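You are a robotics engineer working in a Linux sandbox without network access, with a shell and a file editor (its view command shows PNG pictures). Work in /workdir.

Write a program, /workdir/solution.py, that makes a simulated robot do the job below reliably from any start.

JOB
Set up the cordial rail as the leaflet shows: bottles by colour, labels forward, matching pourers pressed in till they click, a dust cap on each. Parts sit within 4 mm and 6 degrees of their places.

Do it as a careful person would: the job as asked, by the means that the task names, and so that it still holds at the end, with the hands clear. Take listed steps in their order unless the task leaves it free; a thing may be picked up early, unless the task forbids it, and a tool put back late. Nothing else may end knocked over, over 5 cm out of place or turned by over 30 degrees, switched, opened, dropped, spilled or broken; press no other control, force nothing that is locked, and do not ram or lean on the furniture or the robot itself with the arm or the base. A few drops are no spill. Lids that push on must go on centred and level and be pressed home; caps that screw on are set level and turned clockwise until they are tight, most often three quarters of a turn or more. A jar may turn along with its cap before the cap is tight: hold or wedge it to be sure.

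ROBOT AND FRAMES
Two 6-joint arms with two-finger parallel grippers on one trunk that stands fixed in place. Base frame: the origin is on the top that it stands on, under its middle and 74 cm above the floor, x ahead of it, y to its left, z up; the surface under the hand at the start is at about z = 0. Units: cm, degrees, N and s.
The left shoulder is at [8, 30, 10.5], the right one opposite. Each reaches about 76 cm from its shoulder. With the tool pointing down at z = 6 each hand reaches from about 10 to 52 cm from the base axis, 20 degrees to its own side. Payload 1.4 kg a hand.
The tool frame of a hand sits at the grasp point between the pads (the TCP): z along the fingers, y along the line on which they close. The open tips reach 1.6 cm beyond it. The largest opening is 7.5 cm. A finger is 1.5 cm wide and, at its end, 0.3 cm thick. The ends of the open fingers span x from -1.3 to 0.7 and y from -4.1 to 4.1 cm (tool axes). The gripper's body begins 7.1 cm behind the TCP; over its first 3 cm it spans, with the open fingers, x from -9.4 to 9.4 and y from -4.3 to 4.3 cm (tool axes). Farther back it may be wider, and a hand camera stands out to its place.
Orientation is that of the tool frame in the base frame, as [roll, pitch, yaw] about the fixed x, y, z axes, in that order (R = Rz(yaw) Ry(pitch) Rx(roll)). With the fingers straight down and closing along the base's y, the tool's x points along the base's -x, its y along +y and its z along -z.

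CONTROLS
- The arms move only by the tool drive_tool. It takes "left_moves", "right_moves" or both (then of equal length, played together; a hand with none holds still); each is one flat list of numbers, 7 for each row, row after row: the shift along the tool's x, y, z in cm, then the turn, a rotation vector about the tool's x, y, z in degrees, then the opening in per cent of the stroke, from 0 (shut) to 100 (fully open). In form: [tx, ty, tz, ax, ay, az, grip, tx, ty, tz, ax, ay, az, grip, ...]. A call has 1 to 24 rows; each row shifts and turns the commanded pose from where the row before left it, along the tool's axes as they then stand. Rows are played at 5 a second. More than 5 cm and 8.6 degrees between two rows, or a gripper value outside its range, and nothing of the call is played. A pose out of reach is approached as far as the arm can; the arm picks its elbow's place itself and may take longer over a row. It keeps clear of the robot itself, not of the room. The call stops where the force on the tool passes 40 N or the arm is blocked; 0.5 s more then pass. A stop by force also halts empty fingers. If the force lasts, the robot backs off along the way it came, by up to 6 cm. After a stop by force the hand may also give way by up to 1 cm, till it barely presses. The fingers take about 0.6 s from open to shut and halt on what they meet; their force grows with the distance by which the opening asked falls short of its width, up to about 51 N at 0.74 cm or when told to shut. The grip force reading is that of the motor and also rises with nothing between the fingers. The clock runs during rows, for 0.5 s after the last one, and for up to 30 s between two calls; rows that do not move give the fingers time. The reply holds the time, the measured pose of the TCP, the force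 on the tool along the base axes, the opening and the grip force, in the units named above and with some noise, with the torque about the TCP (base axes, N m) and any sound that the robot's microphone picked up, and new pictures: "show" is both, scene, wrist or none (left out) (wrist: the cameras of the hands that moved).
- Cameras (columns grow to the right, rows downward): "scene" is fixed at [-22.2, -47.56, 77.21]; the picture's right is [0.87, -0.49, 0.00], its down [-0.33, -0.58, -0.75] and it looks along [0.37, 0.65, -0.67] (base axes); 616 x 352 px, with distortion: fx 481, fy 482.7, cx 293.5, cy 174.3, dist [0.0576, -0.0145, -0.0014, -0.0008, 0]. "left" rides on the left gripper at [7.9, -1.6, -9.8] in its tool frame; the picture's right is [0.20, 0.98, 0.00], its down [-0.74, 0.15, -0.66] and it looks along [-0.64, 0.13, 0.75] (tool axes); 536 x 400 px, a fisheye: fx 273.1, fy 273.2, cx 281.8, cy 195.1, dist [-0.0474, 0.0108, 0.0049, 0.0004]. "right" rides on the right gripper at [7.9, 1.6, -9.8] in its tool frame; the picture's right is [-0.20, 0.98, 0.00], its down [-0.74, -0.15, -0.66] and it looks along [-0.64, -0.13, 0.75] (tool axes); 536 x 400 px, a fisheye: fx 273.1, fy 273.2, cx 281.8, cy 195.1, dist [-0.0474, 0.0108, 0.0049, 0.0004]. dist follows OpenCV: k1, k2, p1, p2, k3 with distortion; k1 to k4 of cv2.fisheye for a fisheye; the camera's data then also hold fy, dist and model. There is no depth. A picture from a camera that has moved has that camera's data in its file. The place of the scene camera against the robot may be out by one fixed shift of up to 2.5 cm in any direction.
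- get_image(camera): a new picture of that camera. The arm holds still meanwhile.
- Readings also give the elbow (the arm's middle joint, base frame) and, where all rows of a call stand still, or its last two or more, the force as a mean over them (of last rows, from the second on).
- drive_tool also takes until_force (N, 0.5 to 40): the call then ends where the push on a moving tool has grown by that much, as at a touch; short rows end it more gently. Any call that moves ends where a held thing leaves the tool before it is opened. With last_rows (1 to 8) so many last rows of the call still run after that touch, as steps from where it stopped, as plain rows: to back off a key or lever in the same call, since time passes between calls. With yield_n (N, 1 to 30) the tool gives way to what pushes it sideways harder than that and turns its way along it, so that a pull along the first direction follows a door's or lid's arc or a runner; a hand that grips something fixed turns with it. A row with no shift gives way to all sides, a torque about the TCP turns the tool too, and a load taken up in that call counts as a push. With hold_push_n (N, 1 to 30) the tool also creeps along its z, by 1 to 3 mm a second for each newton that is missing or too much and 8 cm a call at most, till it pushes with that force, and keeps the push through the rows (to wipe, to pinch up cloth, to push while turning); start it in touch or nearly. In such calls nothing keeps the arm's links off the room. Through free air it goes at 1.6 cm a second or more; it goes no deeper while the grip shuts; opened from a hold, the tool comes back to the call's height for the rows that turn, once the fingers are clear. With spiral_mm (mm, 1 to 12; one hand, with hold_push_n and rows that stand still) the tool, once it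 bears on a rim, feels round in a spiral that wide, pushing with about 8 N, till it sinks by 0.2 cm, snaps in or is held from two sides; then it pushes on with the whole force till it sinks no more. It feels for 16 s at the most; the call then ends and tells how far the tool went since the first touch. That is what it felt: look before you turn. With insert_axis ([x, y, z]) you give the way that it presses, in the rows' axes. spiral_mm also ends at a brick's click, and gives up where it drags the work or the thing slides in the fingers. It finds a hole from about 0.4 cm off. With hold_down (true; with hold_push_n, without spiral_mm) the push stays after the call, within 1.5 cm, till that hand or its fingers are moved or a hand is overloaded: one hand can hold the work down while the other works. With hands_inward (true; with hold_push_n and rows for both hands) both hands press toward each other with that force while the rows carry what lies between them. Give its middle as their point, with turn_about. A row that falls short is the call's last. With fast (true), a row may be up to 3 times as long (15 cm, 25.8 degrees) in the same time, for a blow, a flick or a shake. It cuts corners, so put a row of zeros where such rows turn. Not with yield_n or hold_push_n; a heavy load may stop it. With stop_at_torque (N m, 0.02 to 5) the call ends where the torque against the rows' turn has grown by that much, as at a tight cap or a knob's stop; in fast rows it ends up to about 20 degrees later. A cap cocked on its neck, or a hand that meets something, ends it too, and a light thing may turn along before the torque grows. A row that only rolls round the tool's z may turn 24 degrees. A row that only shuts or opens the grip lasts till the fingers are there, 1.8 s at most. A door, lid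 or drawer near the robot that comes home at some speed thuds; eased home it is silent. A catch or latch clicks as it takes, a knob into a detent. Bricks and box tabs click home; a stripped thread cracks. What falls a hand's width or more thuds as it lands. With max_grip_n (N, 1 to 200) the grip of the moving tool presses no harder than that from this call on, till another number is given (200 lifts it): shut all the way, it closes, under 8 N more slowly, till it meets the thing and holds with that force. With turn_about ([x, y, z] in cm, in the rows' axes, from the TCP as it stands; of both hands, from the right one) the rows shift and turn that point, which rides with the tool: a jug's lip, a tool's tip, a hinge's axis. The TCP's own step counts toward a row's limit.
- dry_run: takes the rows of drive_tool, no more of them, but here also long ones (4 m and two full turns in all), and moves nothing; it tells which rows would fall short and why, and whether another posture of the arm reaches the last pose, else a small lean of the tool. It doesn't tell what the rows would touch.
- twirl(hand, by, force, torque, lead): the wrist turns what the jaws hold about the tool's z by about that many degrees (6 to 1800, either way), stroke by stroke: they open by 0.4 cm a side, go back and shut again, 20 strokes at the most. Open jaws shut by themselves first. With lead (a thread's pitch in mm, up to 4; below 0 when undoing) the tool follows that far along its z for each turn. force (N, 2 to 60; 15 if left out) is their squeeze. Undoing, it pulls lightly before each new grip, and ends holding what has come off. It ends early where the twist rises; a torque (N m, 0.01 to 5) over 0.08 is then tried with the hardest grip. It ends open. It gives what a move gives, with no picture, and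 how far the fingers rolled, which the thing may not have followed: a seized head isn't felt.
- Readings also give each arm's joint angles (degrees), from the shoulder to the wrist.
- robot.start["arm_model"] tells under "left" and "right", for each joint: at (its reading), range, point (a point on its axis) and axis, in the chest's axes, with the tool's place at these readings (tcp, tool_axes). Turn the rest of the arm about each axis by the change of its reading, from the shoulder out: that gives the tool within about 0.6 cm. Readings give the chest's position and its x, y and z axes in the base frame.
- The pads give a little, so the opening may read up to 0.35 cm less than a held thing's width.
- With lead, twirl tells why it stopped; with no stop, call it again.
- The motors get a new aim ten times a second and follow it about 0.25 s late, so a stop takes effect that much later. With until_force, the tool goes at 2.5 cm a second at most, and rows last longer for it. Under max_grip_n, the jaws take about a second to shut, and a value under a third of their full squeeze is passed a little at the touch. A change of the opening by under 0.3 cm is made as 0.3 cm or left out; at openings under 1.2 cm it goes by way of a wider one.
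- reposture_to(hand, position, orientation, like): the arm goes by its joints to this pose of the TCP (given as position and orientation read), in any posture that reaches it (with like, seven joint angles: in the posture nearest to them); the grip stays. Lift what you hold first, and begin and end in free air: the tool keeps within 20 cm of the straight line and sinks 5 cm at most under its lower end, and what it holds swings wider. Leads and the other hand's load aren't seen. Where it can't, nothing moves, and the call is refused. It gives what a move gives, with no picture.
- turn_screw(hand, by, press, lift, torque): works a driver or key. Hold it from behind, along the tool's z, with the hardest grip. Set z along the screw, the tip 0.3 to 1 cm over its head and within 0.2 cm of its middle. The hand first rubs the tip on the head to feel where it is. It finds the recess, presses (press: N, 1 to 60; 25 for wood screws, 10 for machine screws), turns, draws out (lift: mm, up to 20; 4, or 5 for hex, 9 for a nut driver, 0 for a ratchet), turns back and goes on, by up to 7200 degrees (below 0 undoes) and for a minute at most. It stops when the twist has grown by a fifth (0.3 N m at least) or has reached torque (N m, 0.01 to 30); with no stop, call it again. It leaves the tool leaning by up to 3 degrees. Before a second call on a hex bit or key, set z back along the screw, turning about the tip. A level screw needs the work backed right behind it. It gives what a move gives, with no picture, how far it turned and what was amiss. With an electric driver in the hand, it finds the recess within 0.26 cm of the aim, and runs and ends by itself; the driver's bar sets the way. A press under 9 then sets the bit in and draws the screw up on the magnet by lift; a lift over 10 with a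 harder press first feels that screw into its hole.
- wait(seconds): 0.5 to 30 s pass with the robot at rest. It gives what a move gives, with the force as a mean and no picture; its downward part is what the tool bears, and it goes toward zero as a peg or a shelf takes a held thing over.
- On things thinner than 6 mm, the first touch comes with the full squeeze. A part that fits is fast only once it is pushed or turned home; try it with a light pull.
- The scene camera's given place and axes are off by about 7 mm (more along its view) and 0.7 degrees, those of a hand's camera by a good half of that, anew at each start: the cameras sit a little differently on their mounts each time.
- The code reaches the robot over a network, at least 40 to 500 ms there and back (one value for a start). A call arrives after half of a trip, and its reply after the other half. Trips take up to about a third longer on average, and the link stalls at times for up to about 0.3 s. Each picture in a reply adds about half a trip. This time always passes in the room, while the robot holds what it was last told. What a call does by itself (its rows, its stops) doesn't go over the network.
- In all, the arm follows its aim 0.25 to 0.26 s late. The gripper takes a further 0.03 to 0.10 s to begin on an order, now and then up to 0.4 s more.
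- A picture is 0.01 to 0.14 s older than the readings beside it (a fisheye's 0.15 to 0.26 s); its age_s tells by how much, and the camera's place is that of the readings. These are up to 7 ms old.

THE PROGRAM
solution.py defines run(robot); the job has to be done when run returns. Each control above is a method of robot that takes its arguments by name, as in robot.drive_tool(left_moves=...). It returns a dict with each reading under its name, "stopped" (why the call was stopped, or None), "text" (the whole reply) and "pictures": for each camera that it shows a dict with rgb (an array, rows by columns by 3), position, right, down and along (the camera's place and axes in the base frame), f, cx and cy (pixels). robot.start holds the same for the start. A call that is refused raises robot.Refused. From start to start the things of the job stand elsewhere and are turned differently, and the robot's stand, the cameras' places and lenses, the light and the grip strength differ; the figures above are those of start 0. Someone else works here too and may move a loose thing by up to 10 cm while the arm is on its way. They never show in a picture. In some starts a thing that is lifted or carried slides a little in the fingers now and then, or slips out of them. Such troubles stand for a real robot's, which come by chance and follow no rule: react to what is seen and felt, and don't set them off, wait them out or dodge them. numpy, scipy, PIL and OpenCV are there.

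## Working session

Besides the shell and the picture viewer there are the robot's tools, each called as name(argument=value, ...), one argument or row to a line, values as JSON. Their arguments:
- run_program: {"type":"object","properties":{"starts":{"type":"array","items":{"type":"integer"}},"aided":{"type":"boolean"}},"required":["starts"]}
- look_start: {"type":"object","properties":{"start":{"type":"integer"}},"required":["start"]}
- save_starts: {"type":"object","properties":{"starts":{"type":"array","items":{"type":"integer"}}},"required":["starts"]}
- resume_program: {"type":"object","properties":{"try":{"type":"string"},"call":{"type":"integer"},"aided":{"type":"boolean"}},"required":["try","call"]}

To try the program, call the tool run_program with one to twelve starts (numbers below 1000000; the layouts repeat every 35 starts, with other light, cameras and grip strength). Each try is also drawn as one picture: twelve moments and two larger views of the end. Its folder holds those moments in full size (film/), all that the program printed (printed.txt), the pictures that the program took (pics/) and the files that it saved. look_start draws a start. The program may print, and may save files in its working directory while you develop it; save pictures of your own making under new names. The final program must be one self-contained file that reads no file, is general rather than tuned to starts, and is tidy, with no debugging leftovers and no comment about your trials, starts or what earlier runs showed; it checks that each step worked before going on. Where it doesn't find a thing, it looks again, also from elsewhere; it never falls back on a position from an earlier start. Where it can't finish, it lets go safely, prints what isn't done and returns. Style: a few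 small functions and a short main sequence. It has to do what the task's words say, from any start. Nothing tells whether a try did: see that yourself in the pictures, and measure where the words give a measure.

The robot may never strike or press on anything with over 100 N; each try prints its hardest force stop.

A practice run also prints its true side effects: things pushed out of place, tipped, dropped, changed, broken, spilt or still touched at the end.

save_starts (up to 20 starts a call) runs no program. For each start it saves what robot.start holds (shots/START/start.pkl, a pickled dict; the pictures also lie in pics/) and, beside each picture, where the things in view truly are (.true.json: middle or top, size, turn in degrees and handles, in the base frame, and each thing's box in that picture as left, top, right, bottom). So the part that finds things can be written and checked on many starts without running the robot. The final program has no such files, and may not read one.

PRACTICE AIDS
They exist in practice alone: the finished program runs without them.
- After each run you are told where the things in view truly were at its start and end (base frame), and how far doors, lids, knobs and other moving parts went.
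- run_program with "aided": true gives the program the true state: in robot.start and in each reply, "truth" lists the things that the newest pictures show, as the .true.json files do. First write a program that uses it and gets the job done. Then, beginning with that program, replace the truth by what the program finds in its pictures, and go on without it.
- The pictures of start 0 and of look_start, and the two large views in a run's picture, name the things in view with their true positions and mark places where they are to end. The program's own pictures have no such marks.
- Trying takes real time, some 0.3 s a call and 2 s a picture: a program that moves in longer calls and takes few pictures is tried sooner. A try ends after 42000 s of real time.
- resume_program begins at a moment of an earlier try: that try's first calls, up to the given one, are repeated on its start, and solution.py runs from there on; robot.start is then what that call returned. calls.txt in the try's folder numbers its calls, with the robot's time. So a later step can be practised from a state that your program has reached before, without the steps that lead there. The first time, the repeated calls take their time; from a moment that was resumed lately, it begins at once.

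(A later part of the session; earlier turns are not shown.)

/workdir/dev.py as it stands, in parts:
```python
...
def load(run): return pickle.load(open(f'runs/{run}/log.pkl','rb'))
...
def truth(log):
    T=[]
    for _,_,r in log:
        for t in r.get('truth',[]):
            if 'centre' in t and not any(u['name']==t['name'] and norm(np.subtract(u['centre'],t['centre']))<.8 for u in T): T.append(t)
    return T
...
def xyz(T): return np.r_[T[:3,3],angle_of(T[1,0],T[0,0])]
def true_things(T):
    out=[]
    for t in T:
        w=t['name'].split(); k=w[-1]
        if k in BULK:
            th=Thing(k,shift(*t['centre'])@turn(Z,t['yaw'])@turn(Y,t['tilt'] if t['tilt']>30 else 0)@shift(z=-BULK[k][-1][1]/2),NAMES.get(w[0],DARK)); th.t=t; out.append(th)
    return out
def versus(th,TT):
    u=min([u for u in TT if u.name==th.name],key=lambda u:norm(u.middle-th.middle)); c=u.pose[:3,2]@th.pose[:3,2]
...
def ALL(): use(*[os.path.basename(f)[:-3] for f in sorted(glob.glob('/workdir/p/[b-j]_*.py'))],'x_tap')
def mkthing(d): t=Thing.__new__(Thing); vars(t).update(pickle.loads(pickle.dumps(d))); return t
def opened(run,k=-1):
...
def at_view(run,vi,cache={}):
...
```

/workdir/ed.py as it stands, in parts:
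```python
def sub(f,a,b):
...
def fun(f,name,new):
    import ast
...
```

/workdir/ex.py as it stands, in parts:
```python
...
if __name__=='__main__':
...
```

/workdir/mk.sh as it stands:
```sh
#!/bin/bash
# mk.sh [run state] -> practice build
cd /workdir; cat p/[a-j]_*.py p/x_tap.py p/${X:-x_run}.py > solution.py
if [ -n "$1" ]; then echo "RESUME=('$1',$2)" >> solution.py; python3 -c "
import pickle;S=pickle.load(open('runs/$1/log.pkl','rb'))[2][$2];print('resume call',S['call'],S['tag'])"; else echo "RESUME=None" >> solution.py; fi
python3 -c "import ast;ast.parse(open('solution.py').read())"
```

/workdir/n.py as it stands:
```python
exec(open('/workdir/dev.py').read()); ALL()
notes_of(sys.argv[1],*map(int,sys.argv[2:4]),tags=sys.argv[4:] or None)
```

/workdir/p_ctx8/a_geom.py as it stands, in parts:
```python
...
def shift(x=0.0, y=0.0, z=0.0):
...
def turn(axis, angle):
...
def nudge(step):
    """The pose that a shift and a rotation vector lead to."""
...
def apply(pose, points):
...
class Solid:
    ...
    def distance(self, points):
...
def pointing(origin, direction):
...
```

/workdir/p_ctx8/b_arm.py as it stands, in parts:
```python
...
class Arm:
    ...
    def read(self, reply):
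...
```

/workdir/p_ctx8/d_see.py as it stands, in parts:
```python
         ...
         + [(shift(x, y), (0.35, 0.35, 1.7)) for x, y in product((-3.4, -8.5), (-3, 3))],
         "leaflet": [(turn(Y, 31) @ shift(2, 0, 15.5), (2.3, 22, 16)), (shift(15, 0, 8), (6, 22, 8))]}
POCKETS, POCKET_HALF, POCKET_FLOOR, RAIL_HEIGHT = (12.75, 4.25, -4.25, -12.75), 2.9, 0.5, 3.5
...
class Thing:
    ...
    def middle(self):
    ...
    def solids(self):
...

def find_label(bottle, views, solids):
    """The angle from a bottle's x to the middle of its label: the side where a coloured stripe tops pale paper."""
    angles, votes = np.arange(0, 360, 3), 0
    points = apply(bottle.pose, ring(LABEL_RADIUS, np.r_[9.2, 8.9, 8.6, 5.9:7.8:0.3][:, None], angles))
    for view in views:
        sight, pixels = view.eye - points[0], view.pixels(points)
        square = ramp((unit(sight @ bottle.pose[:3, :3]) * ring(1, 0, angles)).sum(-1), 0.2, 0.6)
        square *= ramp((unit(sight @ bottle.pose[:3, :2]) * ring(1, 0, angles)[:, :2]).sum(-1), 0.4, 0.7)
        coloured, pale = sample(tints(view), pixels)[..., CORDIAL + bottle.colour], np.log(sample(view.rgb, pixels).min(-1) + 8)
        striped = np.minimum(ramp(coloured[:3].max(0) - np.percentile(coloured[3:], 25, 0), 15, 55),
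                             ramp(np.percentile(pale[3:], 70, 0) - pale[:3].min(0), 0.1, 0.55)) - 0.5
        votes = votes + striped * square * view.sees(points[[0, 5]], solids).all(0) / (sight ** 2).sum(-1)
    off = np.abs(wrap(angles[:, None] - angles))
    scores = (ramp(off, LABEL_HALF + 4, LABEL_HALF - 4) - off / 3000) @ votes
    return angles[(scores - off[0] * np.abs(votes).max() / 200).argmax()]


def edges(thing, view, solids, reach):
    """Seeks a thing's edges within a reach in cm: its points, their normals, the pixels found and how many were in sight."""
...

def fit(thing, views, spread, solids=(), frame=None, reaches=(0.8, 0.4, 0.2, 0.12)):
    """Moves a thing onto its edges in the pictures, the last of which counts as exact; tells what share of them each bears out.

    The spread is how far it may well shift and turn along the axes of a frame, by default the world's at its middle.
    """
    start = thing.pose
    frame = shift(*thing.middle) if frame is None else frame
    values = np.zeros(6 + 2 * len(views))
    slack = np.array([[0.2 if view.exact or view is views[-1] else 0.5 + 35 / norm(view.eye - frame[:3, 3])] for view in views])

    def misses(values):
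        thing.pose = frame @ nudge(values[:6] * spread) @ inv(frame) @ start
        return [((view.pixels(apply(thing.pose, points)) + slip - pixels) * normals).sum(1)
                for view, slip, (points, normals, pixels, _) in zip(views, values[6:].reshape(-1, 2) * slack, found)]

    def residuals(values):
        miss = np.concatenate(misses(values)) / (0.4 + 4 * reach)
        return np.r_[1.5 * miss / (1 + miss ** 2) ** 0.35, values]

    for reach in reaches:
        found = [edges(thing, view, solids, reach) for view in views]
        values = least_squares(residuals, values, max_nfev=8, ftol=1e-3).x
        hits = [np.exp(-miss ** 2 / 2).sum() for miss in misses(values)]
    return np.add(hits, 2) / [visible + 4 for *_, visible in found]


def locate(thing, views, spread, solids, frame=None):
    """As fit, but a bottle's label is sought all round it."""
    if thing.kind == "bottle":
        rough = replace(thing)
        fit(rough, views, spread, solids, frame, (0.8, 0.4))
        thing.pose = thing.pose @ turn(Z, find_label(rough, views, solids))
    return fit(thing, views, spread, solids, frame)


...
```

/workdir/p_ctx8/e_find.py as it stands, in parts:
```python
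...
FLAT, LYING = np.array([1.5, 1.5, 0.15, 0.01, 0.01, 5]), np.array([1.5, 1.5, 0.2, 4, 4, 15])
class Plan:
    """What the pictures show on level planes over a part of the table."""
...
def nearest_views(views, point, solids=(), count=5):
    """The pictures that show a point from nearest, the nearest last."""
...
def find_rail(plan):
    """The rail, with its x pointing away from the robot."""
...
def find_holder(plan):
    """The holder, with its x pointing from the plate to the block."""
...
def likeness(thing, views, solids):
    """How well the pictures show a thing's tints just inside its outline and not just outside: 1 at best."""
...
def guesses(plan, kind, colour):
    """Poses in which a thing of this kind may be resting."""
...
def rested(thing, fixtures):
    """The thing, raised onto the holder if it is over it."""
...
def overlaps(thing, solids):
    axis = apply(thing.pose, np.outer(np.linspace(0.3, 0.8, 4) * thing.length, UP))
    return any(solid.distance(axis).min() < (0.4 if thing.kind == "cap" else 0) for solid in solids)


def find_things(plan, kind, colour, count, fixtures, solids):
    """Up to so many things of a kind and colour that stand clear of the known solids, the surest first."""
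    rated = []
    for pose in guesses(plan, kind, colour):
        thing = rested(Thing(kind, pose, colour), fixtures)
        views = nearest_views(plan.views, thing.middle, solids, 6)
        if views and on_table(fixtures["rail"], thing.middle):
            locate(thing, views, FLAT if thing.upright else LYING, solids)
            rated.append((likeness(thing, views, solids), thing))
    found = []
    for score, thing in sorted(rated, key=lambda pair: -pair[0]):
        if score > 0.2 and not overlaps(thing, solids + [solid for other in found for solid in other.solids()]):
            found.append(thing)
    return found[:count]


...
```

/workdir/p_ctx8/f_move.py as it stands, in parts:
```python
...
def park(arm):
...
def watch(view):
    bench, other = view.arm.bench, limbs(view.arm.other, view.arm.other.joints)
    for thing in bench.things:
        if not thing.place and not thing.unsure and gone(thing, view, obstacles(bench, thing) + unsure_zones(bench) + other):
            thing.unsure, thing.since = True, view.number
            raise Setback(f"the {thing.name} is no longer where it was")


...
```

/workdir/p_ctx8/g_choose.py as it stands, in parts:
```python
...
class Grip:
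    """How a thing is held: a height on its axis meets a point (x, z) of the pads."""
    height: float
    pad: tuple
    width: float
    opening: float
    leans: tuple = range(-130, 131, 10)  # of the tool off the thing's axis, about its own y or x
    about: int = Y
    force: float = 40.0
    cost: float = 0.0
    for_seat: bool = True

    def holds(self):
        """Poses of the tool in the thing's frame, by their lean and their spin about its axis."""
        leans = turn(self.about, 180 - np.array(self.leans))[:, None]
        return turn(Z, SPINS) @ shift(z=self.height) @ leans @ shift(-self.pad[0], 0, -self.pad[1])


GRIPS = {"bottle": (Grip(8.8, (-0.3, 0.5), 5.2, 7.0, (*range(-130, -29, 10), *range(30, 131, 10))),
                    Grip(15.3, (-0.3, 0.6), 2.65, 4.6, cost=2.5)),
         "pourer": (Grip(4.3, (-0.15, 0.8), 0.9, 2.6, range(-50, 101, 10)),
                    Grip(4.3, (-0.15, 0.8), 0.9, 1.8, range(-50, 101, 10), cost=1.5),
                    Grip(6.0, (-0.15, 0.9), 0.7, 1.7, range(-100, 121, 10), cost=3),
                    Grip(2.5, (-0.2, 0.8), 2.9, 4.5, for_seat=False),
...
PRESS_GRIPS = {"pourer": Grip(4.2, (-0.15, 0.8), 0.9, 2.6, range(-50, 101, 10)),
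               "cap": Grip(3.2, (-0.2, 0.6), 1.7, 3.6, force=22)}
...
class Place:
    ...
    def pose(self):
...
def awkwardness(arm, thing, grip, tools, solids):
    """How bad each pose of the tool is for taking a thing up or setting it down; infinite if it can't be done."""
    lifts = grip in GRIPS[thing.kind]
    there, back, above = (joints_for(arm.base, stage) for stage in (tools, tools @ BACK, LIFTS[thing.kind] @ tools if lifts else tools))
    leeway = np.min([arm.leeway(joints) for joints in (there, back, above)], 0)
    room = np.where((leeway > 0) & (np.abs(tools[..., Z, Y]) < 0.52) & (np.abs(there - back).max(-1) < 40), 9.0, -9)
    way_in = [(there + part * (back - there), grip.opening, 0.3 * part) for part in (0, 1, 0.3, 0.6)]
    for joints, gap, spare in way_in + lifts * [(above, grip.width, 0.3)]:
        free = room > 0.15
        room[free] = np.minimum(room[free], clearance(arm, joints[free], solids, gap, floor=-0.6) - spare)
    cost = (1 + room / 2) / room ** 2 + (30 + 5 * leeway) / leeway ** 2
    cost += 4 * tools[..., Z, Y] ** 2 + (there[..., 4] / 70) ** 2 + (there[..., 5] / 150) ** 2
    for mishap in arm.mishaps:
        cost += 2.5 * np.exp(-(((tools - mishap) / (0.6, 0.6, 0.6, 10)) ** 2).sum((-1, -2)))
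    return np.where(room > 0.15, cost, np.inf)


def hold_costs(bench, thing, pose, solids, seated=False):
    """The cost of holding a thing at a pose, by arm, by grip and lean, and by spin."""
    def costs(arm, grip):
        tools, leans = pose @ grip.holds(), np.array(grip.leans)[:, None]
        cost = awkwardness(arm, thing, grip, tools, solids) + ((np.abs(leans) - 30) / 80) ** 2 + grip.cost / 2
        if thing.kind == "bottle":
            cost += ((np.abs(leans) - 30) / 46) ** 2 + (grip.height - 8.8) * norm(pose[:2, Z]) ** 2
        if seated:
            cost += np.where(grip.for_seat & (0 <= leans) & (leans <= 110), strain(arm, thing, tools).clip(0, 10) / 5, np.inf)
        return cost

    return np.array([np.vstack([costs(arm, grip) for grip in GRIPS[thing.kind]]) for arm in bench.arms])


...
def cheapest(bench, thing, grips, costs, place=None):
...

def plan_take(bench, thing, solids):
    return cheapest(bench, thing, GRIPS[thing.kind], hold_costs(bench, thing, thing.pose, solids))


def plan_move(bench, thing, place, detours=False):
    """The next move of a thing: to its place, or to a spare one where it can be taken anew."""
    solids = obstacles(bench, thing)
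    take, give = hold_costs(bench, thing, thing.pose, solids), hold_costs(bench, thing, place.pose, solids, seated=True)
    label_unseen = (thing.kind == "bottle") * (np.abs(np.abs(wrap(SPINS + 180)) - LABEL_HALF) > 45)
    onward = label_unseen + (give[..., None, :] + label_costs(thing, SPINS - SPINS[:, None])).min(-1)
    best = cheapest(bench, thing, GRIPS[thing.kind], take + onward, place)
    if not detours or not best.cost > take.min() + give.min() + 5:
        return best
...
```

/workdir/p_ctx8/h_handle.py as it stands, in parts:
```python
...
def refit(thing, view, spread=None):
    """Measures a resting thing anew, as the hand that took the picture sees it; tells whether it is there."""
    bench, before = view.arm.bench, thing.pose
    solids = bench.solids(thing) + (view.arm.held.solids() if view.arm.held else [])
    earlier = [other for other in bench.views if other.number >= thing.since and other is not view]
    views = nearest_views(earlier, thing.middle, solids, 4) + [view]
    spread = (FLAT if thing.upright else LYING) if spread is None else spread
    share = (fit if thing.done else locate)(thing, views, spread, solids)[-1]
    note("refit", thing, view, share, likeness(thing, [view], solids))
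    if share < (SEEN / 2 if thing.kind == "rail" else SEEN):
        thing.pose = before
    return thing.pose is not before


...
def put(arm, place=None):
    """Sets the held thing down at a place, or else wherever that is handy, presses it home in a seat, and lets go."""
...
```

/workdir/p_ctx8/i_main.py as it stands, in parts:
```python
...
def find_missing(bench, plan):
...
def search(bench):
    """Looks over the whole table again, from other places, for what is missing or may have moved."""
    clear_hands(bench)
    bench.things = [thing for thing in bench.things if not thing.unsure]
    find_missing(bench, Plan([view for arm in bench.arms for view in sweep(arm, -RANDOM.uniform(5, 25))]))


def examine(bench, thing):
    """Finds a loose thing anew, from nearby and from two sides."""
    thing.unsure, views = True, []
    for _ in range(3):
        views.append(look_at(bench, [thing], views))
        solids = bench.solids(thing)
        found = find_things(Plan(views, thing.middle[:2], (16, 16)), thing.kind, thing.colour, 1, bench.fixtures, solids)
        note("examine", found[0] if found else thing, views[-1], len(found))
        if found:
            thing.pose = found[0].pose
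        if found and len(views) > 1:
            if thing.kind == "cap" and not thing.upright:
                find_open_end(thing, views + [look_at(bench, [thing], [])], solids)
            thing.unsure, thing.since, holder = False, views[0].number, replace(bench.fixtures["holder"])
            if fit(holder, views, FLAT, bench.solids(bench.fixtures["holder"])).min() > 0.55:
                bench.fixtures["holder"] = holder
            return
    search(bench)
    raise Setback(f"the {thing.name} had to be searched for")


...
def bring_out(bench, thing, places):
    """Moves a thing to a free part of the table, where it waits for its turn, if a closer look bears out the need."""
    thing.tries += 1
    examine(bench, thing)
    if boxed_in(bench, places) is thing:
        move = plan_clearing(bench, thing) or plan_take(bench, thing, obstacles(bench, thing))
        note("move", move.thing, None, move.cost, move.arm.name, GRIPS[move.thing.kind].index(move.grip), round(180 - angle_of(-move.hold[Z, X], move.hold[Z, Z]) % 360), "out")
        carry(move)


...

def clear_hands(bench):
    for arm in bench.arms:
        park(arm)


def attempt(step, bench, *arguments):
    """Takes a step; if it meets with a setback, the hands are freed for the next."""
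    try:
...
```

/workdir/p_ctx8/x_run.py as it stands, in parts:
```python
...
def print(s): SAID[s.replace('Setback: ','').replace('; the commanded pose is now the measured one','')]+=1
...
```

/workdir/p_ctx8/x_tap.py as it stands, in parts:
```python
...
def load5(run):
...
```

View /workdir/tmp/m.png

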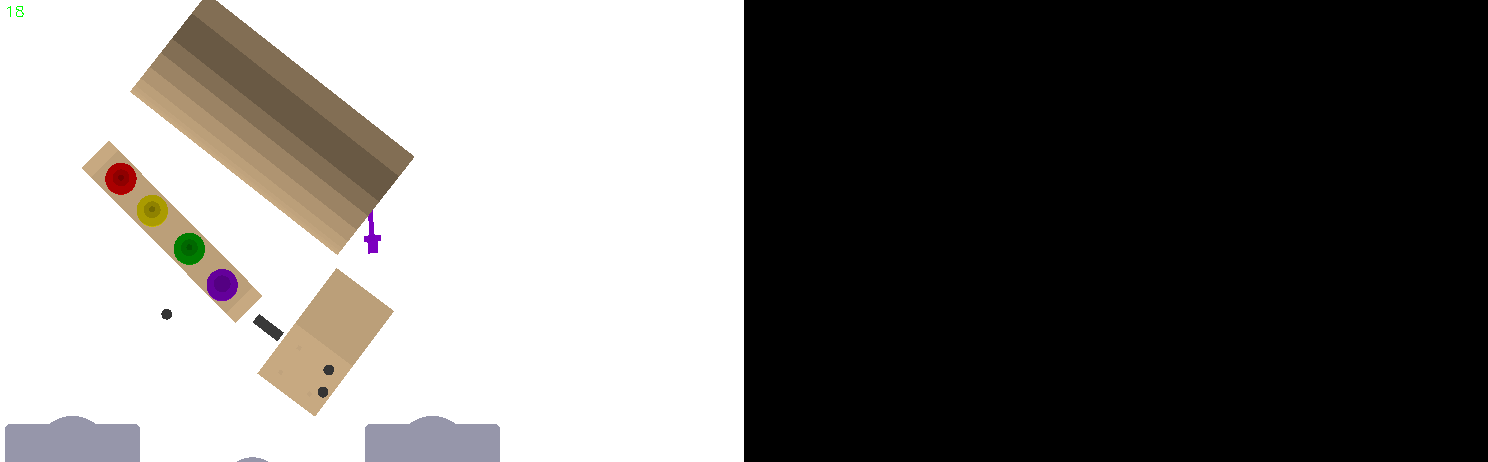

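```bash
cd /workdir && export OMP_NUM_THREADS=1 && python3 why.py 029_start14 18 "purple pourer"; python3 - <<'E'
exec(open('/workdir/dev.py').read()); ALL()
B,log,notes=opened('029_start14',18)
for t in truth(log):
    if 'leaflet' in t['name'] or 'holder' in t['name'] or 'tray' in t['name'] or 'pourer' in t['name'] and 'violet' in t['name']: print(t)
E
```

```text
[ 43.11 -19.86   1.16] [1.   0.07 0.01]
all inf left h4.3 s0 lean -50
without rail [ 42.9   13.39   0.06 -45.27] inf left h4.3 s0 lean -50
without holder [ 24.46 -12.21   0.   -36.9 ] 16.4 left h1.0 s0 lean -130
without leaflet [ 52.5    3.24  -0.63 -38.23] 2.9 right h4.3 s0 lean 90
{'name': 'pourer holder', 'centre': [24.5, -12.6, 1.5], 'size': [12.0, 22.0, 3.0], 'yaw': -125.0, 'tilt': 0, 'foot_top_z': [0.0, 3.0]}
{'name': 'leaflet', 'centre': [61.1, -3.3, 13.3], 'size': [42.0, 19.3, 26.5], 'yaw': -127.0, 'tilt': 0, 'foot_top_z': [0.0, 26.5]}
```

```bash
cd /workdir && export OMP_NUM_THREADS=1 && python3 - <<'E'
from ed import *
sub('g_choose','''    for_seat: bool = True

''','''    for_seat: bool = True
    skew: float = 0.0                    # of the fingers about the tool's z; they turn the thing as they shut

''')
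sub('g_choose','''leans = turn(self.about, 180 - np.array(self.leans))[:, None]''','''leans = turn(self.about, 180 - np.array(self.leans))[:, None] @ turn(Z, self.skew)''')
sub('g_choose','''lifts = grip in GRIPS[thing.kind]''','''lifts = grip not in PRESS_GRIPS.values()''')
sub('g_choose','''def hold_costs(bench, thing, pose, solids, seated=False):''','''def hold_costs(bench, thing, pose, solids, seated=False, grips=None):''')
sub('g_choose','''for grip in GRIPS[thing.kind]]) for arm in bench.arms])''','''for grip in grips or GRIPS[thing.kind]]) for arm in bench.arms])''')
fun('g_choose','plan_take','''
def plan_take(bench, thing, solids):
    """The best way to pick a thing up; a small one that lies awkwardly may be taken askew."""
    best = cheapest(bench, thing, GRIPS[thing.kind], hold_costs(bench, thing, thing.pose, solids))
    for skew in () if thing.upright or thing.kind == "bottle" else (-20, 20, -40, 40):
        if best.cost > 5 + abs(skew) / 3:
            grips = [replace(grip, skew=skew, opening=grip.opening + abs(skew) / 30, cost=grip.cost + abs(skew) / 1.5)
                     for grip in GRIPS[thing.kind] if grip.about == Y]
            askew = cheapest(bench, thing, grips, hold_costs(bench, thing, thing.pose, solids, grips=grips))
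            best = min(best, askew, key=lambda move: move.cost)
    return best
''')
s=open('p/i_main.py').read().replace('GRIPS[move.thing.kind].index(move.grip)','move.grip.height, move.grip.skew'); open('p/i_main.py','w').write(s)
sub('d_see','''(2.3, 22, 16)), (shift(15, 0, 8), (6, 22, 8))''','''(2.3, 21.7, 16)), (shift(15, 0, 8), (6, 21.7, 8))''')
sub('e_find','''solid.distance(axis).min() < (0.4''','''np.sort(solid.distance(axis))[1] < (0.4''')
sub('i_main','''            thing.unsure, thing.since, holder = False, views[0].number, replace(bench.fixtures["holder"])
            if fit(holder, views, FLAT, bench.solids(bench.fixtures["holder"])).min() > 0.55:
                bench.fixtures["holder"] = holder
            return
''','''            thing.unsure, thing.since = False, views[0].number
            return track_holder(bench, views)
''')
sub('i_main','''def examine(bench, thing):''','''def track_holder(bench, views):
    """Measures the holder anew if these pictures show it well, for it stands loose."""
    holder = bench.fixtures["holder"]
    seen = replace(holder, pose=shift(z=-holder.pose[Z, 3]) @ holder.pose)
    if fit(seen, views, FLAT, bench.solids(holder)).min() > 0.55:
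        holder.pose = seen.pose


def examine(bench, thing):''')
# label prior
sub('d_see','def find_label(bottle, views, solids):','def find_label(bottle, views, solids, trust):')
sub('d_see','off[0] * np.abs(votes).max() / 200','trust * off[0] * np.abs(votes).max()')
sub('d_see','''def locate(thing, views, spread, solids, frame=None):
    """As fit, but a bottle's label is sought all round it."""''','''def locate(thing, views, spread, solids, frame=None, trust=0.04):
    """As fit, but a bottle's label is sought all round it, with some trust in where it was."""''')
sub('d_see','find_label(rough, views, solids)','find_label(rough, views, solids, trust)')
sub('e_find','locate(thing, views, FLAT if thing.upright else LYING, solids)','locate(thing, views, FLAT if thing.upright else LYING, solids, trust=0.005)')
E
python3 why.py 029_start14 18 "purple pourer"; python3 ex.py 029_start19 227 228
```

```text
[ 43.11 -19.86   1.16] [1.   0.07 0.01]
all 21.3 right h2.5 s-20 lean 122
without rail [ 42.9   13.39   0.06 -45.27] 21.3 right h2.5 s-20 lean 122
without holder [ 24.46 -12.21   0.   -36.9 ] 12.1 right h2.5 s-20 lean 132
without leaflet [ 52.5    3.24  -0.63 -38.23] 2.9 right h4.3 s0.0 lean 90
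[ 21.82 -15.04  -0.01   0.06]
0.46 [0.21 0.42] [ 35.77 -15.27   1.57] [0.34 0.94 0.07] False
0.44 [0.14 0.64] [ 35.09 -17.23   1.3 ] [-0.34 -0.94  0.04] False
0.44 [0.14 0.68] [ 35.08 -17.23   1.3 ] [-0.35 -0.94  0.04] False
0.44 [0.31 0.19] [ 36.61 -15.48   1.53] [ 0.9   0.45 -0.  ] False
0.44 [0.14 0.68] [ 35.08 -17.22   1.29] [-0.35 -0.94  0.04] False
0.41 [0.18 0.45] [ 35.9  -15.41   1.29] [ 0.41  0.91 -0.07] False
```

```bash
cd /workdir && export OMP_NUM_THREADS=1 && python3 - <<'E'
from ed import *
fun('d_see','fit','''
def fit(thing, views, spread, solids=(), frame=None, reaches=(0.8, 0.4, 0.2, 0.12)):
    """Moves a thing onto its edges in the pictures, the last of which counts as exact; tells what share of them each bears out.

    The spread is how far it may well shift and turn along the axes of a frame, by default the world's at its middle.
    """
    frame = shift(*thing.middle) if frame is None else frame
    start, values = inv(frame) @ thing.pose, np.zeros(6 + 2 * len(views))
    slack = np.array([pointing(view.eye, frame[:3, 3] - view.eye)[:3, :2] * (0.015 if view.exact or view is views[-1] else 0.22)
                      for view in views])

    def as_seen(values):
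        thing.pose = frame @ nudge(values[:6] * spread) @ start
        return shift(*(slack @ values[6:].reshape(-1, 2, 1))[..., 0].T) @ thing.pose

    def misses(values):
        return [((view.pixels(apply(pose, points)) - pixels) * normals).sum(1)
                for view, pose, (points, normals, pixels, _) in zip(views, as_seen(values), found)]

    def residuals(values):
        miss = np.concatenate(misses(values)) / (0.4 + 4 * reach)
        return np.r_[1.5 * miss / (1 + miss ** 2) ** 0.35, values]

    for reach in reaches:
        found = [edges(replace(thing, pose=pose), view, solids, reach) for view, pose in zip(views, as_seen(values))]
        values = least_squares(residuals, values, max_nfev=8, ftol=1e-3).x
        hits = [np.exp(-miss ** 2 / 2).sum() for miss in misses(values)]
    fit.poses = as_seen(values)
    return np.add(hits, 2) / [visible + 4 for *_, visible in found]
''')
E
cat > exall.py <<'E'
exec(open('/workdir/dev.py').read()); ALL()
OUT=[]
for run in sys.argv[2:]:
    notes=load5(run)[1]; groups=[]
    for n in notes:
        if n[1]=='examine':
            if groups and groups[-1][-1][3]==n[3]-1 and groups[-1][-1][2]['kind']==n[2]['kind'] and groups[-1][-1][2]['colour']==n[2]['colour'] and len(groups[-1])<2: groups[-1].append(n)
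            else: groups.append([n])
    for g in groups:
        if len(g)<2: continue
        vis=[n[3] for n in g]; B,AV,_=at_view(run,vis[0]); views=[AV[i] for i in vis]
        d=mkthing(g[0][2]); C=[t for t in B.things if t.name==d.name]
        if not C: continue
        th=min(C,key=lambda t:norm(t.middle-d.middle)); plan=Plan(views,d.middle[:2],(16,16)); solids=B.solids(th); R=[]
        TT=[t for t in true_things(views[0].truth+views[1].truth) if t.name==d.name]
        for pose in guesses(plan,th.kind,th.colour):
            t=rested(Thing(th.kind,pose,th.colour),B.fixtures); vs=nearest_views(views,t.middle,solids,6)
            if vs:
                sh=locate(t,vs,FLAT if t.upright else LYING,solids,trust=.005); P=fit.poses
                R.append((likeness(t,vs,solids),[likeness(replace(t,pose=p),[v],solids) for p,v in zip(P,vs)],sh,t.pose,overlaps(t,solids),versus(t,TT)[1:] if TT else None))
        OUT.append((run,vis,d.name,R,versus(mkthing(g[1][2]),TT)[1:] if TT else None))
    pickle.dump(OUT,open(sys.argv[1],'wb'))
E
(timeout 570 python3 exall.py tmp/exa.pkl 029_start19 029_start14 029_start15 029_start7 029_start13 &  timeout 570 python3 exall.py tmp/exb.pkl 029_start16 029_start17 029_start18 029_start20; wait) 2>&1 | tail
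```

```text
(no output)
```

```bash
cd /workdir && python3 - <<'E'
import pickle,numpy as np
np.set_printoptions(precision=2,suppress=True)
O=pickle.load(open('tmp/exa.pkl','rb'))+pickle.load(open('tmp/exb.pkl','rb')); print(len(O))
good=lambda v: v is not None and np.linalg.norm(v[0])<1.3 and v[1]<20
print('old bad',[(o[0][4:],o[1],o[2]) for o in O if not good(o[4])])
for nm,f in dict(like=lambda r:r[0],slip=lambda r:np.sum(r[1])/2,share=lambda r:r[0]+.5*r[2].mean(),prod=lambda r:r[0]*(.5+r[2].mean()),both=lambda r:np.sum(r[1])/2*(.5+r[2].mean())).items():
    M=[]
    for run,vis,name,R,old in O:
        R=[r for r in R if not r[4] and r[0]>.2]
        g=max([f(r) for r in R if good(r[5])],default=0); b=max([f(r) for r in R if not good(r[5])],default=0.01)
        M.append((round(g/b,2),run[9:],vis[0],name))
    M.sort(); print(nm,[tuple(map(str,m)) for m in M[:6]],np.percentile([m[0] for m in M],[10,25,50]))
E
```

```text
163
old bad [('start19', [165, 166], 'red pourer'), ('start19', [201, 202], 'yellow pourer'), ('start19', [227, 228], 'purple pourer'), ('start19', [232, 233], 'purple pourer'), ('start19', [234, 235], 'purple pourer'), ('start14', [189, 190], 'purple pourer'), ('start14', [231, 232], 'green pourer'), ('start14', [257, 258], 'purple pourer'), ('start14', [259, 260], 'purple pourer'), ('start14', [261, 262], 'purple pourer'), ('start14', [263, 264], 'purple pourer'), ('start14', [265, 266], 'purple pourer'), ('start14', [267, 268], 'purple pourer'), ('start14', [269, 270], 'purple pourer'), ('start14', [271, 272], 'purple pourer'), ('start14', [273, 274], 'purple pourer'), ('start14', [275, 276], 'purple pourer'), ('start14', [277, 278], 'purple pourer'), ('start14', [329, 330], 'cap'), ('start15', [231, 232], 'yellow pourer'), ('start7', [141, 142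], 'red pourer'), ('start7', [177, 178], 'red pourer'), ('start7', [203, 204], 'yellow pourer'), ('start7', [211, 212], 'yellow pourer'), ('start7', [213, 214], 'purple pourer'), ('start7', [222, 223], 'purple pourer'), ('start7', [248, 249], 'yellow pourer'), ('start13', [180, 181], 'purple pourer'), ('start13', [205, 206], 'red pourer'), ('start13', [215, 216], 'red pourer'), ('start13', [240, 241], 'yellow pourer'), ('start16', [200, 201], 'red pourer'), ('start16', [320, 321], 'cap'), ('start17', [244, 245], 'yellow pourer'), ('start20', [206, 207], 'yellow pourer'), ('start20', [239, 240], 'green pourer')]
like [('0.0', '13', '180', 'purple pourer'), ('0.0', '13', '205', 'red pourer'), ('0.0', '13', '215', 'red pourer'), ('0.0', '13', '240', 'yellow pourer'), ('0.0', '14', '30', 'yellow bottle'), ('0.0', '14', '231', 'green pourer')] [0.   1.23 1.65]
slip [('0.0', '13', '180', 'purple pourer'), ('0.0', '13', '205', 'red pourer'), ('0.0', '13', '215', 'red pourer'), ('0.0', '13', '240', 'yellow pourer'), ('0.0', '14', '30', 'yellow bottle'), ('0.0', '14', '231', 'green pourer')] [0.   1.44 1.65]
share [('0.0', '13', '180', 'purple pourer'), ('0.0', '13', '205', 'red pourer'), ('0.0', '13', '215', 'red pourer'), ('0.0', '13', '240', 'yellow pourer'), ('0.0', '14', '30', 'yellow bottle'), ('0.0', '14', '231', 'green pourer')] [0.   1.31 1.71]
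prod [('0.0', '13', '180', 'purple pourer'), ('0.0', '13', '205', 'red pourer'), ('0.0', '13', '215', 'red pourer'), ('0.0', '13', '240', 'yellow pourer'), ('0.0', '14', '30', 'yellow bottle'), ('0.0', '14', '231', 'green pourer')] [0.   1.54 2.32]
both [('0.0', '13', '180', 'purple pourer'), ('0.0', '13', '205', 'red pourer'), ('0.0', '13', '215', 'red pourer'), ('0.0', '13', '240', 'yellow pourer'), ('0.0', '14', '30', 'yellow bottle'), ('0.0', '14', '231', 'green pourer')] [0.   1.85 2.36]
```

```bash
cd /workdir && python3 - <<'E'
import pickle,numpy as np
np.set_printoptions(precision=2,suppress=True)
O=pickle.load(open('tmp/exa.pkl','rb'))+pickle.load(open('tmp/exb.pkl','rb')); print(len(O))
good=lambda v: v is not None and np.linalg.norm(v[0])<1.0
print('old bad',[(o[0][4:],o[1],o[2]) for o in O if not good(o[4])])
for nm,f in dict(like=lambda r:r[0],slip=lambda r:np.sum(r[1])/2,share=lambda r:r[0]+.5*r[2].mean(),prod=lambda r:r[0]*(.5+r[2].mean()),prod1=lambda r:r[0]*(1+r[2].mean()),both=lambda r:np.sum(r[1])/2*(.5+r[2].mean())).items():
    M=[]
    for run,vis,name,R,old in O:
        R=[r for r in R if not r[4] and r[0]>.2]
        g=max([f(r) for r in R if good(r[5])],default=0); b=max([f(r) for r in R if not good(r[5])],default=0.01)
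        M.append((round(g/b,2),run[9:],vis[0],name))
    M.sort(); print(nm,[' '.join(map(str,m)) for m in M[:9]],np.percentile([m[0] for m in M],[10,25,50]))
E
```

```text
163
old bad [('start19', [227, 228], 'purple pourer'), ('start14', [329, 330], 'cap'), ('start15', [117, 118], 'purple bottle')]
like ['0.0 14 30 yellow bottle', '0.98 14 338 cap', '1.02 15 117 purple bottle', '1.06 18 132 green pourer', '1.11 16 126 purple bottle', '1.13 19 284 cap', '1.17 16 252 cap', '1.19 14 305 cap', '1.26 15 67 red bottle'] [1.44 1.54 1.71]
slip ['0.0 14 30 yellow bottle', '0.72 18 132 green pourer', '0.97 15 117 purple bottle', '1.0 16 126 purple bottle', '1.21 14 305 cap', '1.22 16 296 cap', '1.42 15 257 cap', '1.42 7 293 cap', '1.45 15 221 yellow pourer'] [1.5  1.56 1.75]
share ['0.0 14 30 yellow bottle', '1.05 15 117 purple bottle', '1.15 16 126 purple bottle', '1.19 16 252 cap', '1.25 14 305 cap', '1.28 15 67 red bottle', '1.29 14 338 cap', '1.31 14 66 red bottle', '1.31 19 284 cap'] [1.51 1.62 1.74]
prod ['0.0 14 30 yellow bottle', '1.08 15 117 purple bottle', '1.25 16 126 purple bottle', '1.34 16 252 cap', '1.44 14 305 cap', '1.45 15 67 red bottle', '1.48 14 338 cap', '1.52 19 284 cap', '1.55 14 66 red bottle'] [1.88 2.1  2.38]
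prod1 ['0.0 14 30 yellow bottle', '1.06 15 117 purple bottle', '1.21 16 126 purple bottle', '1.29 16 252 cap', '1.31 14 338 cap', '1.37 14 305 cap', '1.38 15 67 red bottle', '1.39 19 284 cap', '1.47 18 132 green pourer'] [1.75 1.93 2.14]
both ['0.0 14 30 yellow bottle', '1.03 15 117 purple bottle', '1.08 18 132 green pourer', '1.13 16 126 purple bottle', '1.47 14 305 cap', '1.54 16 296 cap', '1.82 15 221 yellow pourer', '1.84 17 270 red pourer', '1.85 19 227 purple pourer'] [1.99 2.2  2.39]
```

```bash
cd /workdir && export OMP_NUM_THREADS=1 && python3 - <<'E'
from ed import *
sub('d_see','''    fit.poses = as_seen(values)
''','')
sub('e_find','''            locate(thing, views, FLAT if thing.upright else LYING, solids, trust=0.005)
            rated.append((likeness(thing, views, solids), thing))''','''            shares = locate(thing, views, FLAT if thing.upright else LYING, solids, trust=0.005)
            rated.append((likeness(thing, views, solids) * (0.5 + shares.mean()), thing))''')
import pickle,numpy as np
np.set_printoptions(precision=2,suppress=True)
O=pickle.load(open('tmp/exa.pkl','rb'))
for o in O:
    if o[0].endswith('14') and o[1][0]==30:
        for r in o[3]: print(round(r[0],2),r[2],r[3][:3,3],r[4],r[5])
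E
cat > stock2.py <<'E'
exec(open('/workdir/dev.py').read()); ALL()
for run in sys.argv[1:]:
    B,log,notes=opened(run,0); old=B.things; B.things=[]; views=B.views[:30]; plan=Plan(views); t=time.time(); F=B.fixtures
    rail=find_rail(plan); B.fixtures={**F,'rail':rail,'holder':find_holder(plan)}
    find_missing(B,plan); TT=true_things(truth(log[:views[-1].call+1])); TR=[t for t in truth(log) if 'rail' in t['name']][0]
    print(run,len(B.things),f'{time.time()-t:.0f}s','rail',xyz(rail.pose),xyz(F['rail'].pose),TR['centre'],'holder',xyz(B.fixtures['holder'].pose)-xyz(F['holder'].pose))
    print('  new',np.array([norm(versus(t,TT)[1]) for t in B.things])); print('  old',np.array([norm(versus(t,TT)[1]) for t in old]))
E
(python3 stock2.py 029_start{7,13,14,15,16} > tmp/a.txt & python3 stock2.py 029_start{17,18,19,20} > tmp/b.txt; wait); cat tmp/a.txt tmp/b.txt
```

```text
0.12 [0.15 0.12] [47.65 31.86 -0.24] False (array([-9.65, -8.44, -0.29]), np.float64(9.859514693409803e-05))
0.27 [0.04 0.45] [54.47 37.67  0.46] False (array([-2.83, -2.63,  0.41]), np.float64(0.00024365180135454468))
0.14 [0.19] [66.14 29.23  0.06] False (array([  8.84, -11.07,   0.01]), np.float64(0.00018008148659203933))
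0.19 [0.04 0.34] [54.23 44.08 -0.08] False (array([-3.07,  3.78, -0.13]), np.float64(0.0006775483322132605))
0.22 [0.42] [72.62 23.1   2.06] False (array([  9.14, -11.78,  -5.58]), np.float64(85.42791743681232))
0.13 [0.27] [67.88 18.98  2.02] False (array([ 10.5 , -13.08,  -5.85]), np.float64(87.06414967735302))
0.25 [0.31 0.33] [68.87 29.05  2.38] False (array([ 5.95, -5.2 , -5.74]), np.float64(88.7394237741463))
0.16 [0.4] [70.65 14.08  1.74] False (array([ 12.17, -18.09,  -5.75]), np.float64(84.38836781928775))Traceback (most recent call last):
  File "/workdir/stock2.py", line 5, in <module>
    find_missing(B,plan); TT=true_things(truth(log[:views[-1].call+1])); TR=[t for t in truth(log) if 'rail' in t['name']][0]
                                                                            ~~~~~~~~~~~~~~~~~~~~~~~~~~~~~~~~~~~~~~~~~~~~~~^^^
IndexError: list index out of range
Traceback (most recent call last):
  File "/workdir/stock2.py", line 5, in <module>
    find_missing(B,plan); TT=true_things(truth(log[:views[-1].call+1])); TR=[t for t in truth(log) if 'rail' in t['name']][0]
                                                                            ~~~~~~~~~~~~~~~~~~~~~~~~~~~~~~~~~~~~~~~~~~~~~~^^^
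IndexError: list index out of range
```

```bash
cd /workdir && export OMP_NUM_THREADS=1 && sed -i "s/; TR=\[t for t in truth(log) if 'rail' in t\['name'\]\]\[0\]//; s/TR\['centre'\],//" stock2.py && (python3 stock2.py 029_start{7,13,14,15,16} > tmp/a.txt & python3 stock2.py 029_start{17,18,19,20} > tmp/b.txt; wait); cat tmp/a.txt tmp/b.txt; python3 n.py 029_start14 0 110 | head -12
```

```text
029_start7 12 49s rail [30.99  0.16 -0.45  0.24] [31.    0.15 -0.4   0.28] holder [-0.   -0.   -0.01 -0.01]
  new [0.26 0.49 0.25 0.58 0.04 0.21 0.26 0.14 0.17 0.1  0.05 0.39]
  old [0.24 0.57 0.23 0.54 0.05 0.13 0.24 0.19 0.12 0.1  0.09 0.38]
029_start13 12 48s rail [35.95 -4.9  -0.48 -0.2 ] [35.97 -4.91 -0.37 -0.25] holder [ 0.02 -0.01 -0.01 -0.04]
  new [0.27 0.37 0.38 0.18 0.15 0.37 0.27 0.36 0.25 0.2  0.26 0.23]
  old [0.35 0.35 0.36 0.17 0.14 0.35 0.28 0.33 0.18 0.25 0.14 0.22]
029_start14 12 52s rail [ 43.32  13.4   -0.77 -45.11] [ 43.36  13.44  -0.63 -45.23] holder [-0.    0.   -0.   -0.03]
  new [0.42 0.62 0.33 0.57 0.37 0.3  0.46 0.4  0.41 0.22 0.38 0.44]
  old [0.46 0.38 0.32 0.55 0.38 0.3  0.48 0.4  0.41 0.2  0.43 0.39]
029_start15 12 47s rail [ 43.22  13.31  -0.67 -44.65] [ 43.25  13.32  -0.52 -44.77] holder [ 0.03  0.   -0.03  0.3 ]
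  new [0.43 0.3  0.41 0.52 0.14 0.27 0.29 0.29 0.26 0.25 0.27 0.34]
  old [0.47 0.38 0.42 0.5  0.16 0.13 0.29 0.31 0.22 0.19 0.26 0.33]
029_start16 12 47s rail [ 43.24  13.4   -0.75 -44.53] [ 43.28  13.41  -0.61 -44.65] holder [-0.02 -0.01  0.03  0.06]
  new [0.36 0.28 0.23 0.64 0.24 0.23 0.18 0.18 0.16 0.24 0.2  0.09]
  old [0.34 0.25 0.22 0.64 0.22 0.18 0.18 0.2  0.45 0.18 0.2  0.07]
029_start17 12 57s rail [35.95 -4.73 -0.59 -0.12] [35.97 -4.74 -0.5  -0.16] holder [ 0.03 -0.01 -0.04 -0.08]
  new [0.35 0.24 0.36 0.33 0.25 0.34 0.25 0.45 0.16 0.14 0.26 0.27]
  old [0.19 0.23 0.21 0.21 0.36 0.34 0.29 0.48 0.12 0.12 0.17 0.28]
029_start18 12 54s rail [36.22 -4.64 -0.32 -0.28] [36.22 -4.65 -0.25 -0.27] holder [ 0.02 -0.23  0.02  1.92]
  new [0.09 0.28 0.25 0.08 0.37 0.48 0.36 0.48 0.33 0.31 0.48 0.46]
  old [0.18 0.29 0.16 0.06 0.37 0.47 0.36 0.25 0.26 0.28 0.45 0.46]
029_start19 12 47s rail [26.33 19.87 -0.32 -0.29] [26.34 19.86 -0.31 -0.26] holder [-0.    0.01  0.01 -0.09]
  new [0.16 0.2  0.21 0.08 0.15 0.08 0.32 0.29 0.37 0.51 0.4  0.42]
  old [0.16 0.25 0.25 0.09 0.23 0.13 0.33 0.26 0.36 0.5  0.39 0.43]
029_start20 12 56s rail [36.33 14.84 -0.54 -0.11] [36.34 14.83 -0.54 -0.19] holder [ 0.03  0.   -0.04  0.03]
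  new [0.29 0.18 0.19 0.3  0.23 0.35 0.24 0.44 0.15 0.15 0.2  0.51]
  old [0.21 0.18 0.27 0.14 0.2  0.39 0.25 0.42 0.08 0.13 0.07 0.14]
72 state  0 stock 392 63 290
72 state  1 bottle 392 63 290
77 examine yellow bottle v30 1 | true [57.3, 40.3, 8.3] t0 y-102 err [-1.3  -1.31  0.1 ] tilt 0.0
81 examine yellow bottle v31 1 | true [57.3, 40.3, 8.3] t0 y-102 err [-0.16 -0.33 -0.29] tilt 0.0
81 move yellow bottle 0.56 left 0 30 True
91 refit yellow bottle v35 0.78 0.6881936 | true [57.3, 40.3, 8.3] t0 y-102 err [ 0.04 -0.21 -0.3 ] tilt 0.0
93 lag  0.28
94 refit yellow bottle v36 0.75 0.69155353 | true [57.3, 40.3, 8.3] t0 y-102 err [ 0.05 -0.17 -0.3 ] tilt 0.0
95 lag  0.57
96 lag  0.09
97 lag  0.15
105 gripped yellow bottle 5.11
```

```bash
cd /workdir && export OMP_NUM_THREADS=1 && python3 - <<'E'
from ed import *
sub('e_find','''def find_things(plan, kind, colour, count, fixtures, solids):''','''def find_things(plan, kind, colour, count, fixtures, solids, hints=()):''')
sub('e_find','''    for pose in guesses(plan, kind, colour):
        thing = rested(Thing(kind, pose, colour), fixtures)
        views''','''    for thing in [rested(Thing(kind, pose, colour), fixtures) for pose in guesses(plan, kind, colour)] + list(hints):
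        views''')
sub('i_main','''        solids = bench.solids(thing)
        found = find_things(Plan(views, thing.middle[:2], (16, 16)), thing.kind, thing.colour, 1, bench.fixtures, solids)''','''        plan, solids = Plan(views, thing.middle[:2], (16, 16)), bench.solids(thing)
        found = find_things(plan, thing.kind, thing.colour, 1, bench.fixtures, solids, [replace(thing)])''')
E
python3 sb.py "" 029_start{7,13,14,15,16,17,18,19,20} | cut -c1-150 | head -70
```

```text
start7 891 ped in row 7 (right hand): the held thin | move 7.16 right 0 100 True | gripped 0.85 | held v210 [0.5] 0.85 z3.8 t66/86 e0.2
start14 543 left arm fell short | move 2.20 left 0 30 True | slid v138 [0.41 0.74] z12.4 t1/2 e0.4 | held v138 [0.41 0.74] 5.17 z12.4 t1/2 e0.4
start14 766 purple pourer is not where it was | move 8.83 right 1 100 True | refit v188 0.03 0.0 z1.5 t90/90 e10.4
start14 905 left arm fell short | move 13.27 left 3 -70 False | refit v219 0.73 0.4867245 z1.5 t90/90 e0.5
start14 1092 and can get at the purple pourer | move inf left 0 -50 True | examine v258 1 z1.5 t90/89 e0.4
start14 1101 and can get at the purple pourer | move inf left 0 -50 True | examine v260 1 z1.5 t90/87 e0.3
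start14 1110 and can get at the purple pourer | move inf left 0 -50 True | examine v262 1 z1.5 t90/89 e0.3
start14 1120 and can get at the purple pourer | move inf left 0 -50 True | examine v264 1 z1.5 t90/91 e0.5
start14 1130 and can get at the purple pourer | move inf left 0 -50 True | examine v266 1 z1.5 t90/91 e0.4
start14 1140 and can get at the purple pourer | move inf left 0 -50 True | examine v268 1 z1.5 t90/90 e0.5
start14 1149 and can get at the purple pourer | move inf left 0 -50 True | examine v270 1 z1.5 t90/91 e0.5
start14 1158 and can get at the purple pourer | move inf left 0 -50 True | examine v272 1 z1.5 t90/88 e0.5
start14 1168 and can get at the purple pourer | move inf left 0 -50 True | examine v274 1 z1.5 t90/88 e0.3
start14 1178 and can get at the purple pourer | move inf left 0 -50 True | examine v276 1 z1.5 t90/91 e0.4
start14 1188 and can get at the purple pourer | move inf left 0 -50 True | examine v278 1 z1.5 t90/90 e0.4
start14 1457 cap is not where it was | move 8.57 left 0 80 True | refit v335 0.14 0.14965399 z3.4 t0/91 e2.2
start15 243 ped in row 10 (left hand): the held thin | move 7.41 left 0 60 True | refit v66 0.76 0.46180472 z8.3 t0/0 e0.4 | gripped 5.15
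start15 498 ped in row 8 (left hand): the held thing | move 10.52 left 0 50 True | gripped 5.11 | held v124 [0.73] 5.11 z11.9 t2/2 e0.4
start15 1475 cap had to be searched for | move 3.71 left 0 40 True | examine v329 0 z3.4 t0/0 e0.3 | examine v330 0 z3.4 t0/0 e0.3
start16 799 red pourer cannot be set down as it is h | move 9.38 left 1 100 True | gripped 0.87 | held v196 [0.65] 0.87 z4.8 t91/91 e0.3
start17 413 purple bottle does not go in | move 6.30 left 0 40 True | refit v113 0.60 0.37069714 | held v113 [0.69 0.79] 5.15 z11.9 t2/3 e0.3
start19 1006 purple pourer is not between the fingers | move 6.02 right 0 90 True | refit v231 0.37 0.39917997 z1.5 t90/87 e3.0 | gripped 1.76
```

```bash
cd /workdir && export OMP_NUM_THREADS=1 && python3 - <<'E'
from ed import *
fun('i_main','clear_hands','''
def clear_hands(bench):
    for arm in sorted(bench.arms, key=lambda arm: not arm.held):
        if arm.held:
            put(arm)
        park(arm)
''')
sub('i_main','''    for thing in bench.things:
        if thing.unsure:
            examine(bench, thing)
''','''    if any(arm.held for arm in bench.arms):
        clear_hands(bench)
    for thing in bench.things:
        if thing.unsure:
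            examine(bench, thing)
''')
E
./mk.sh; df -h /workdir | tail -1; du -sh runs
```

```text
/dev/vda        252G  3.4G   78G   5% /
1.9G	runs
```

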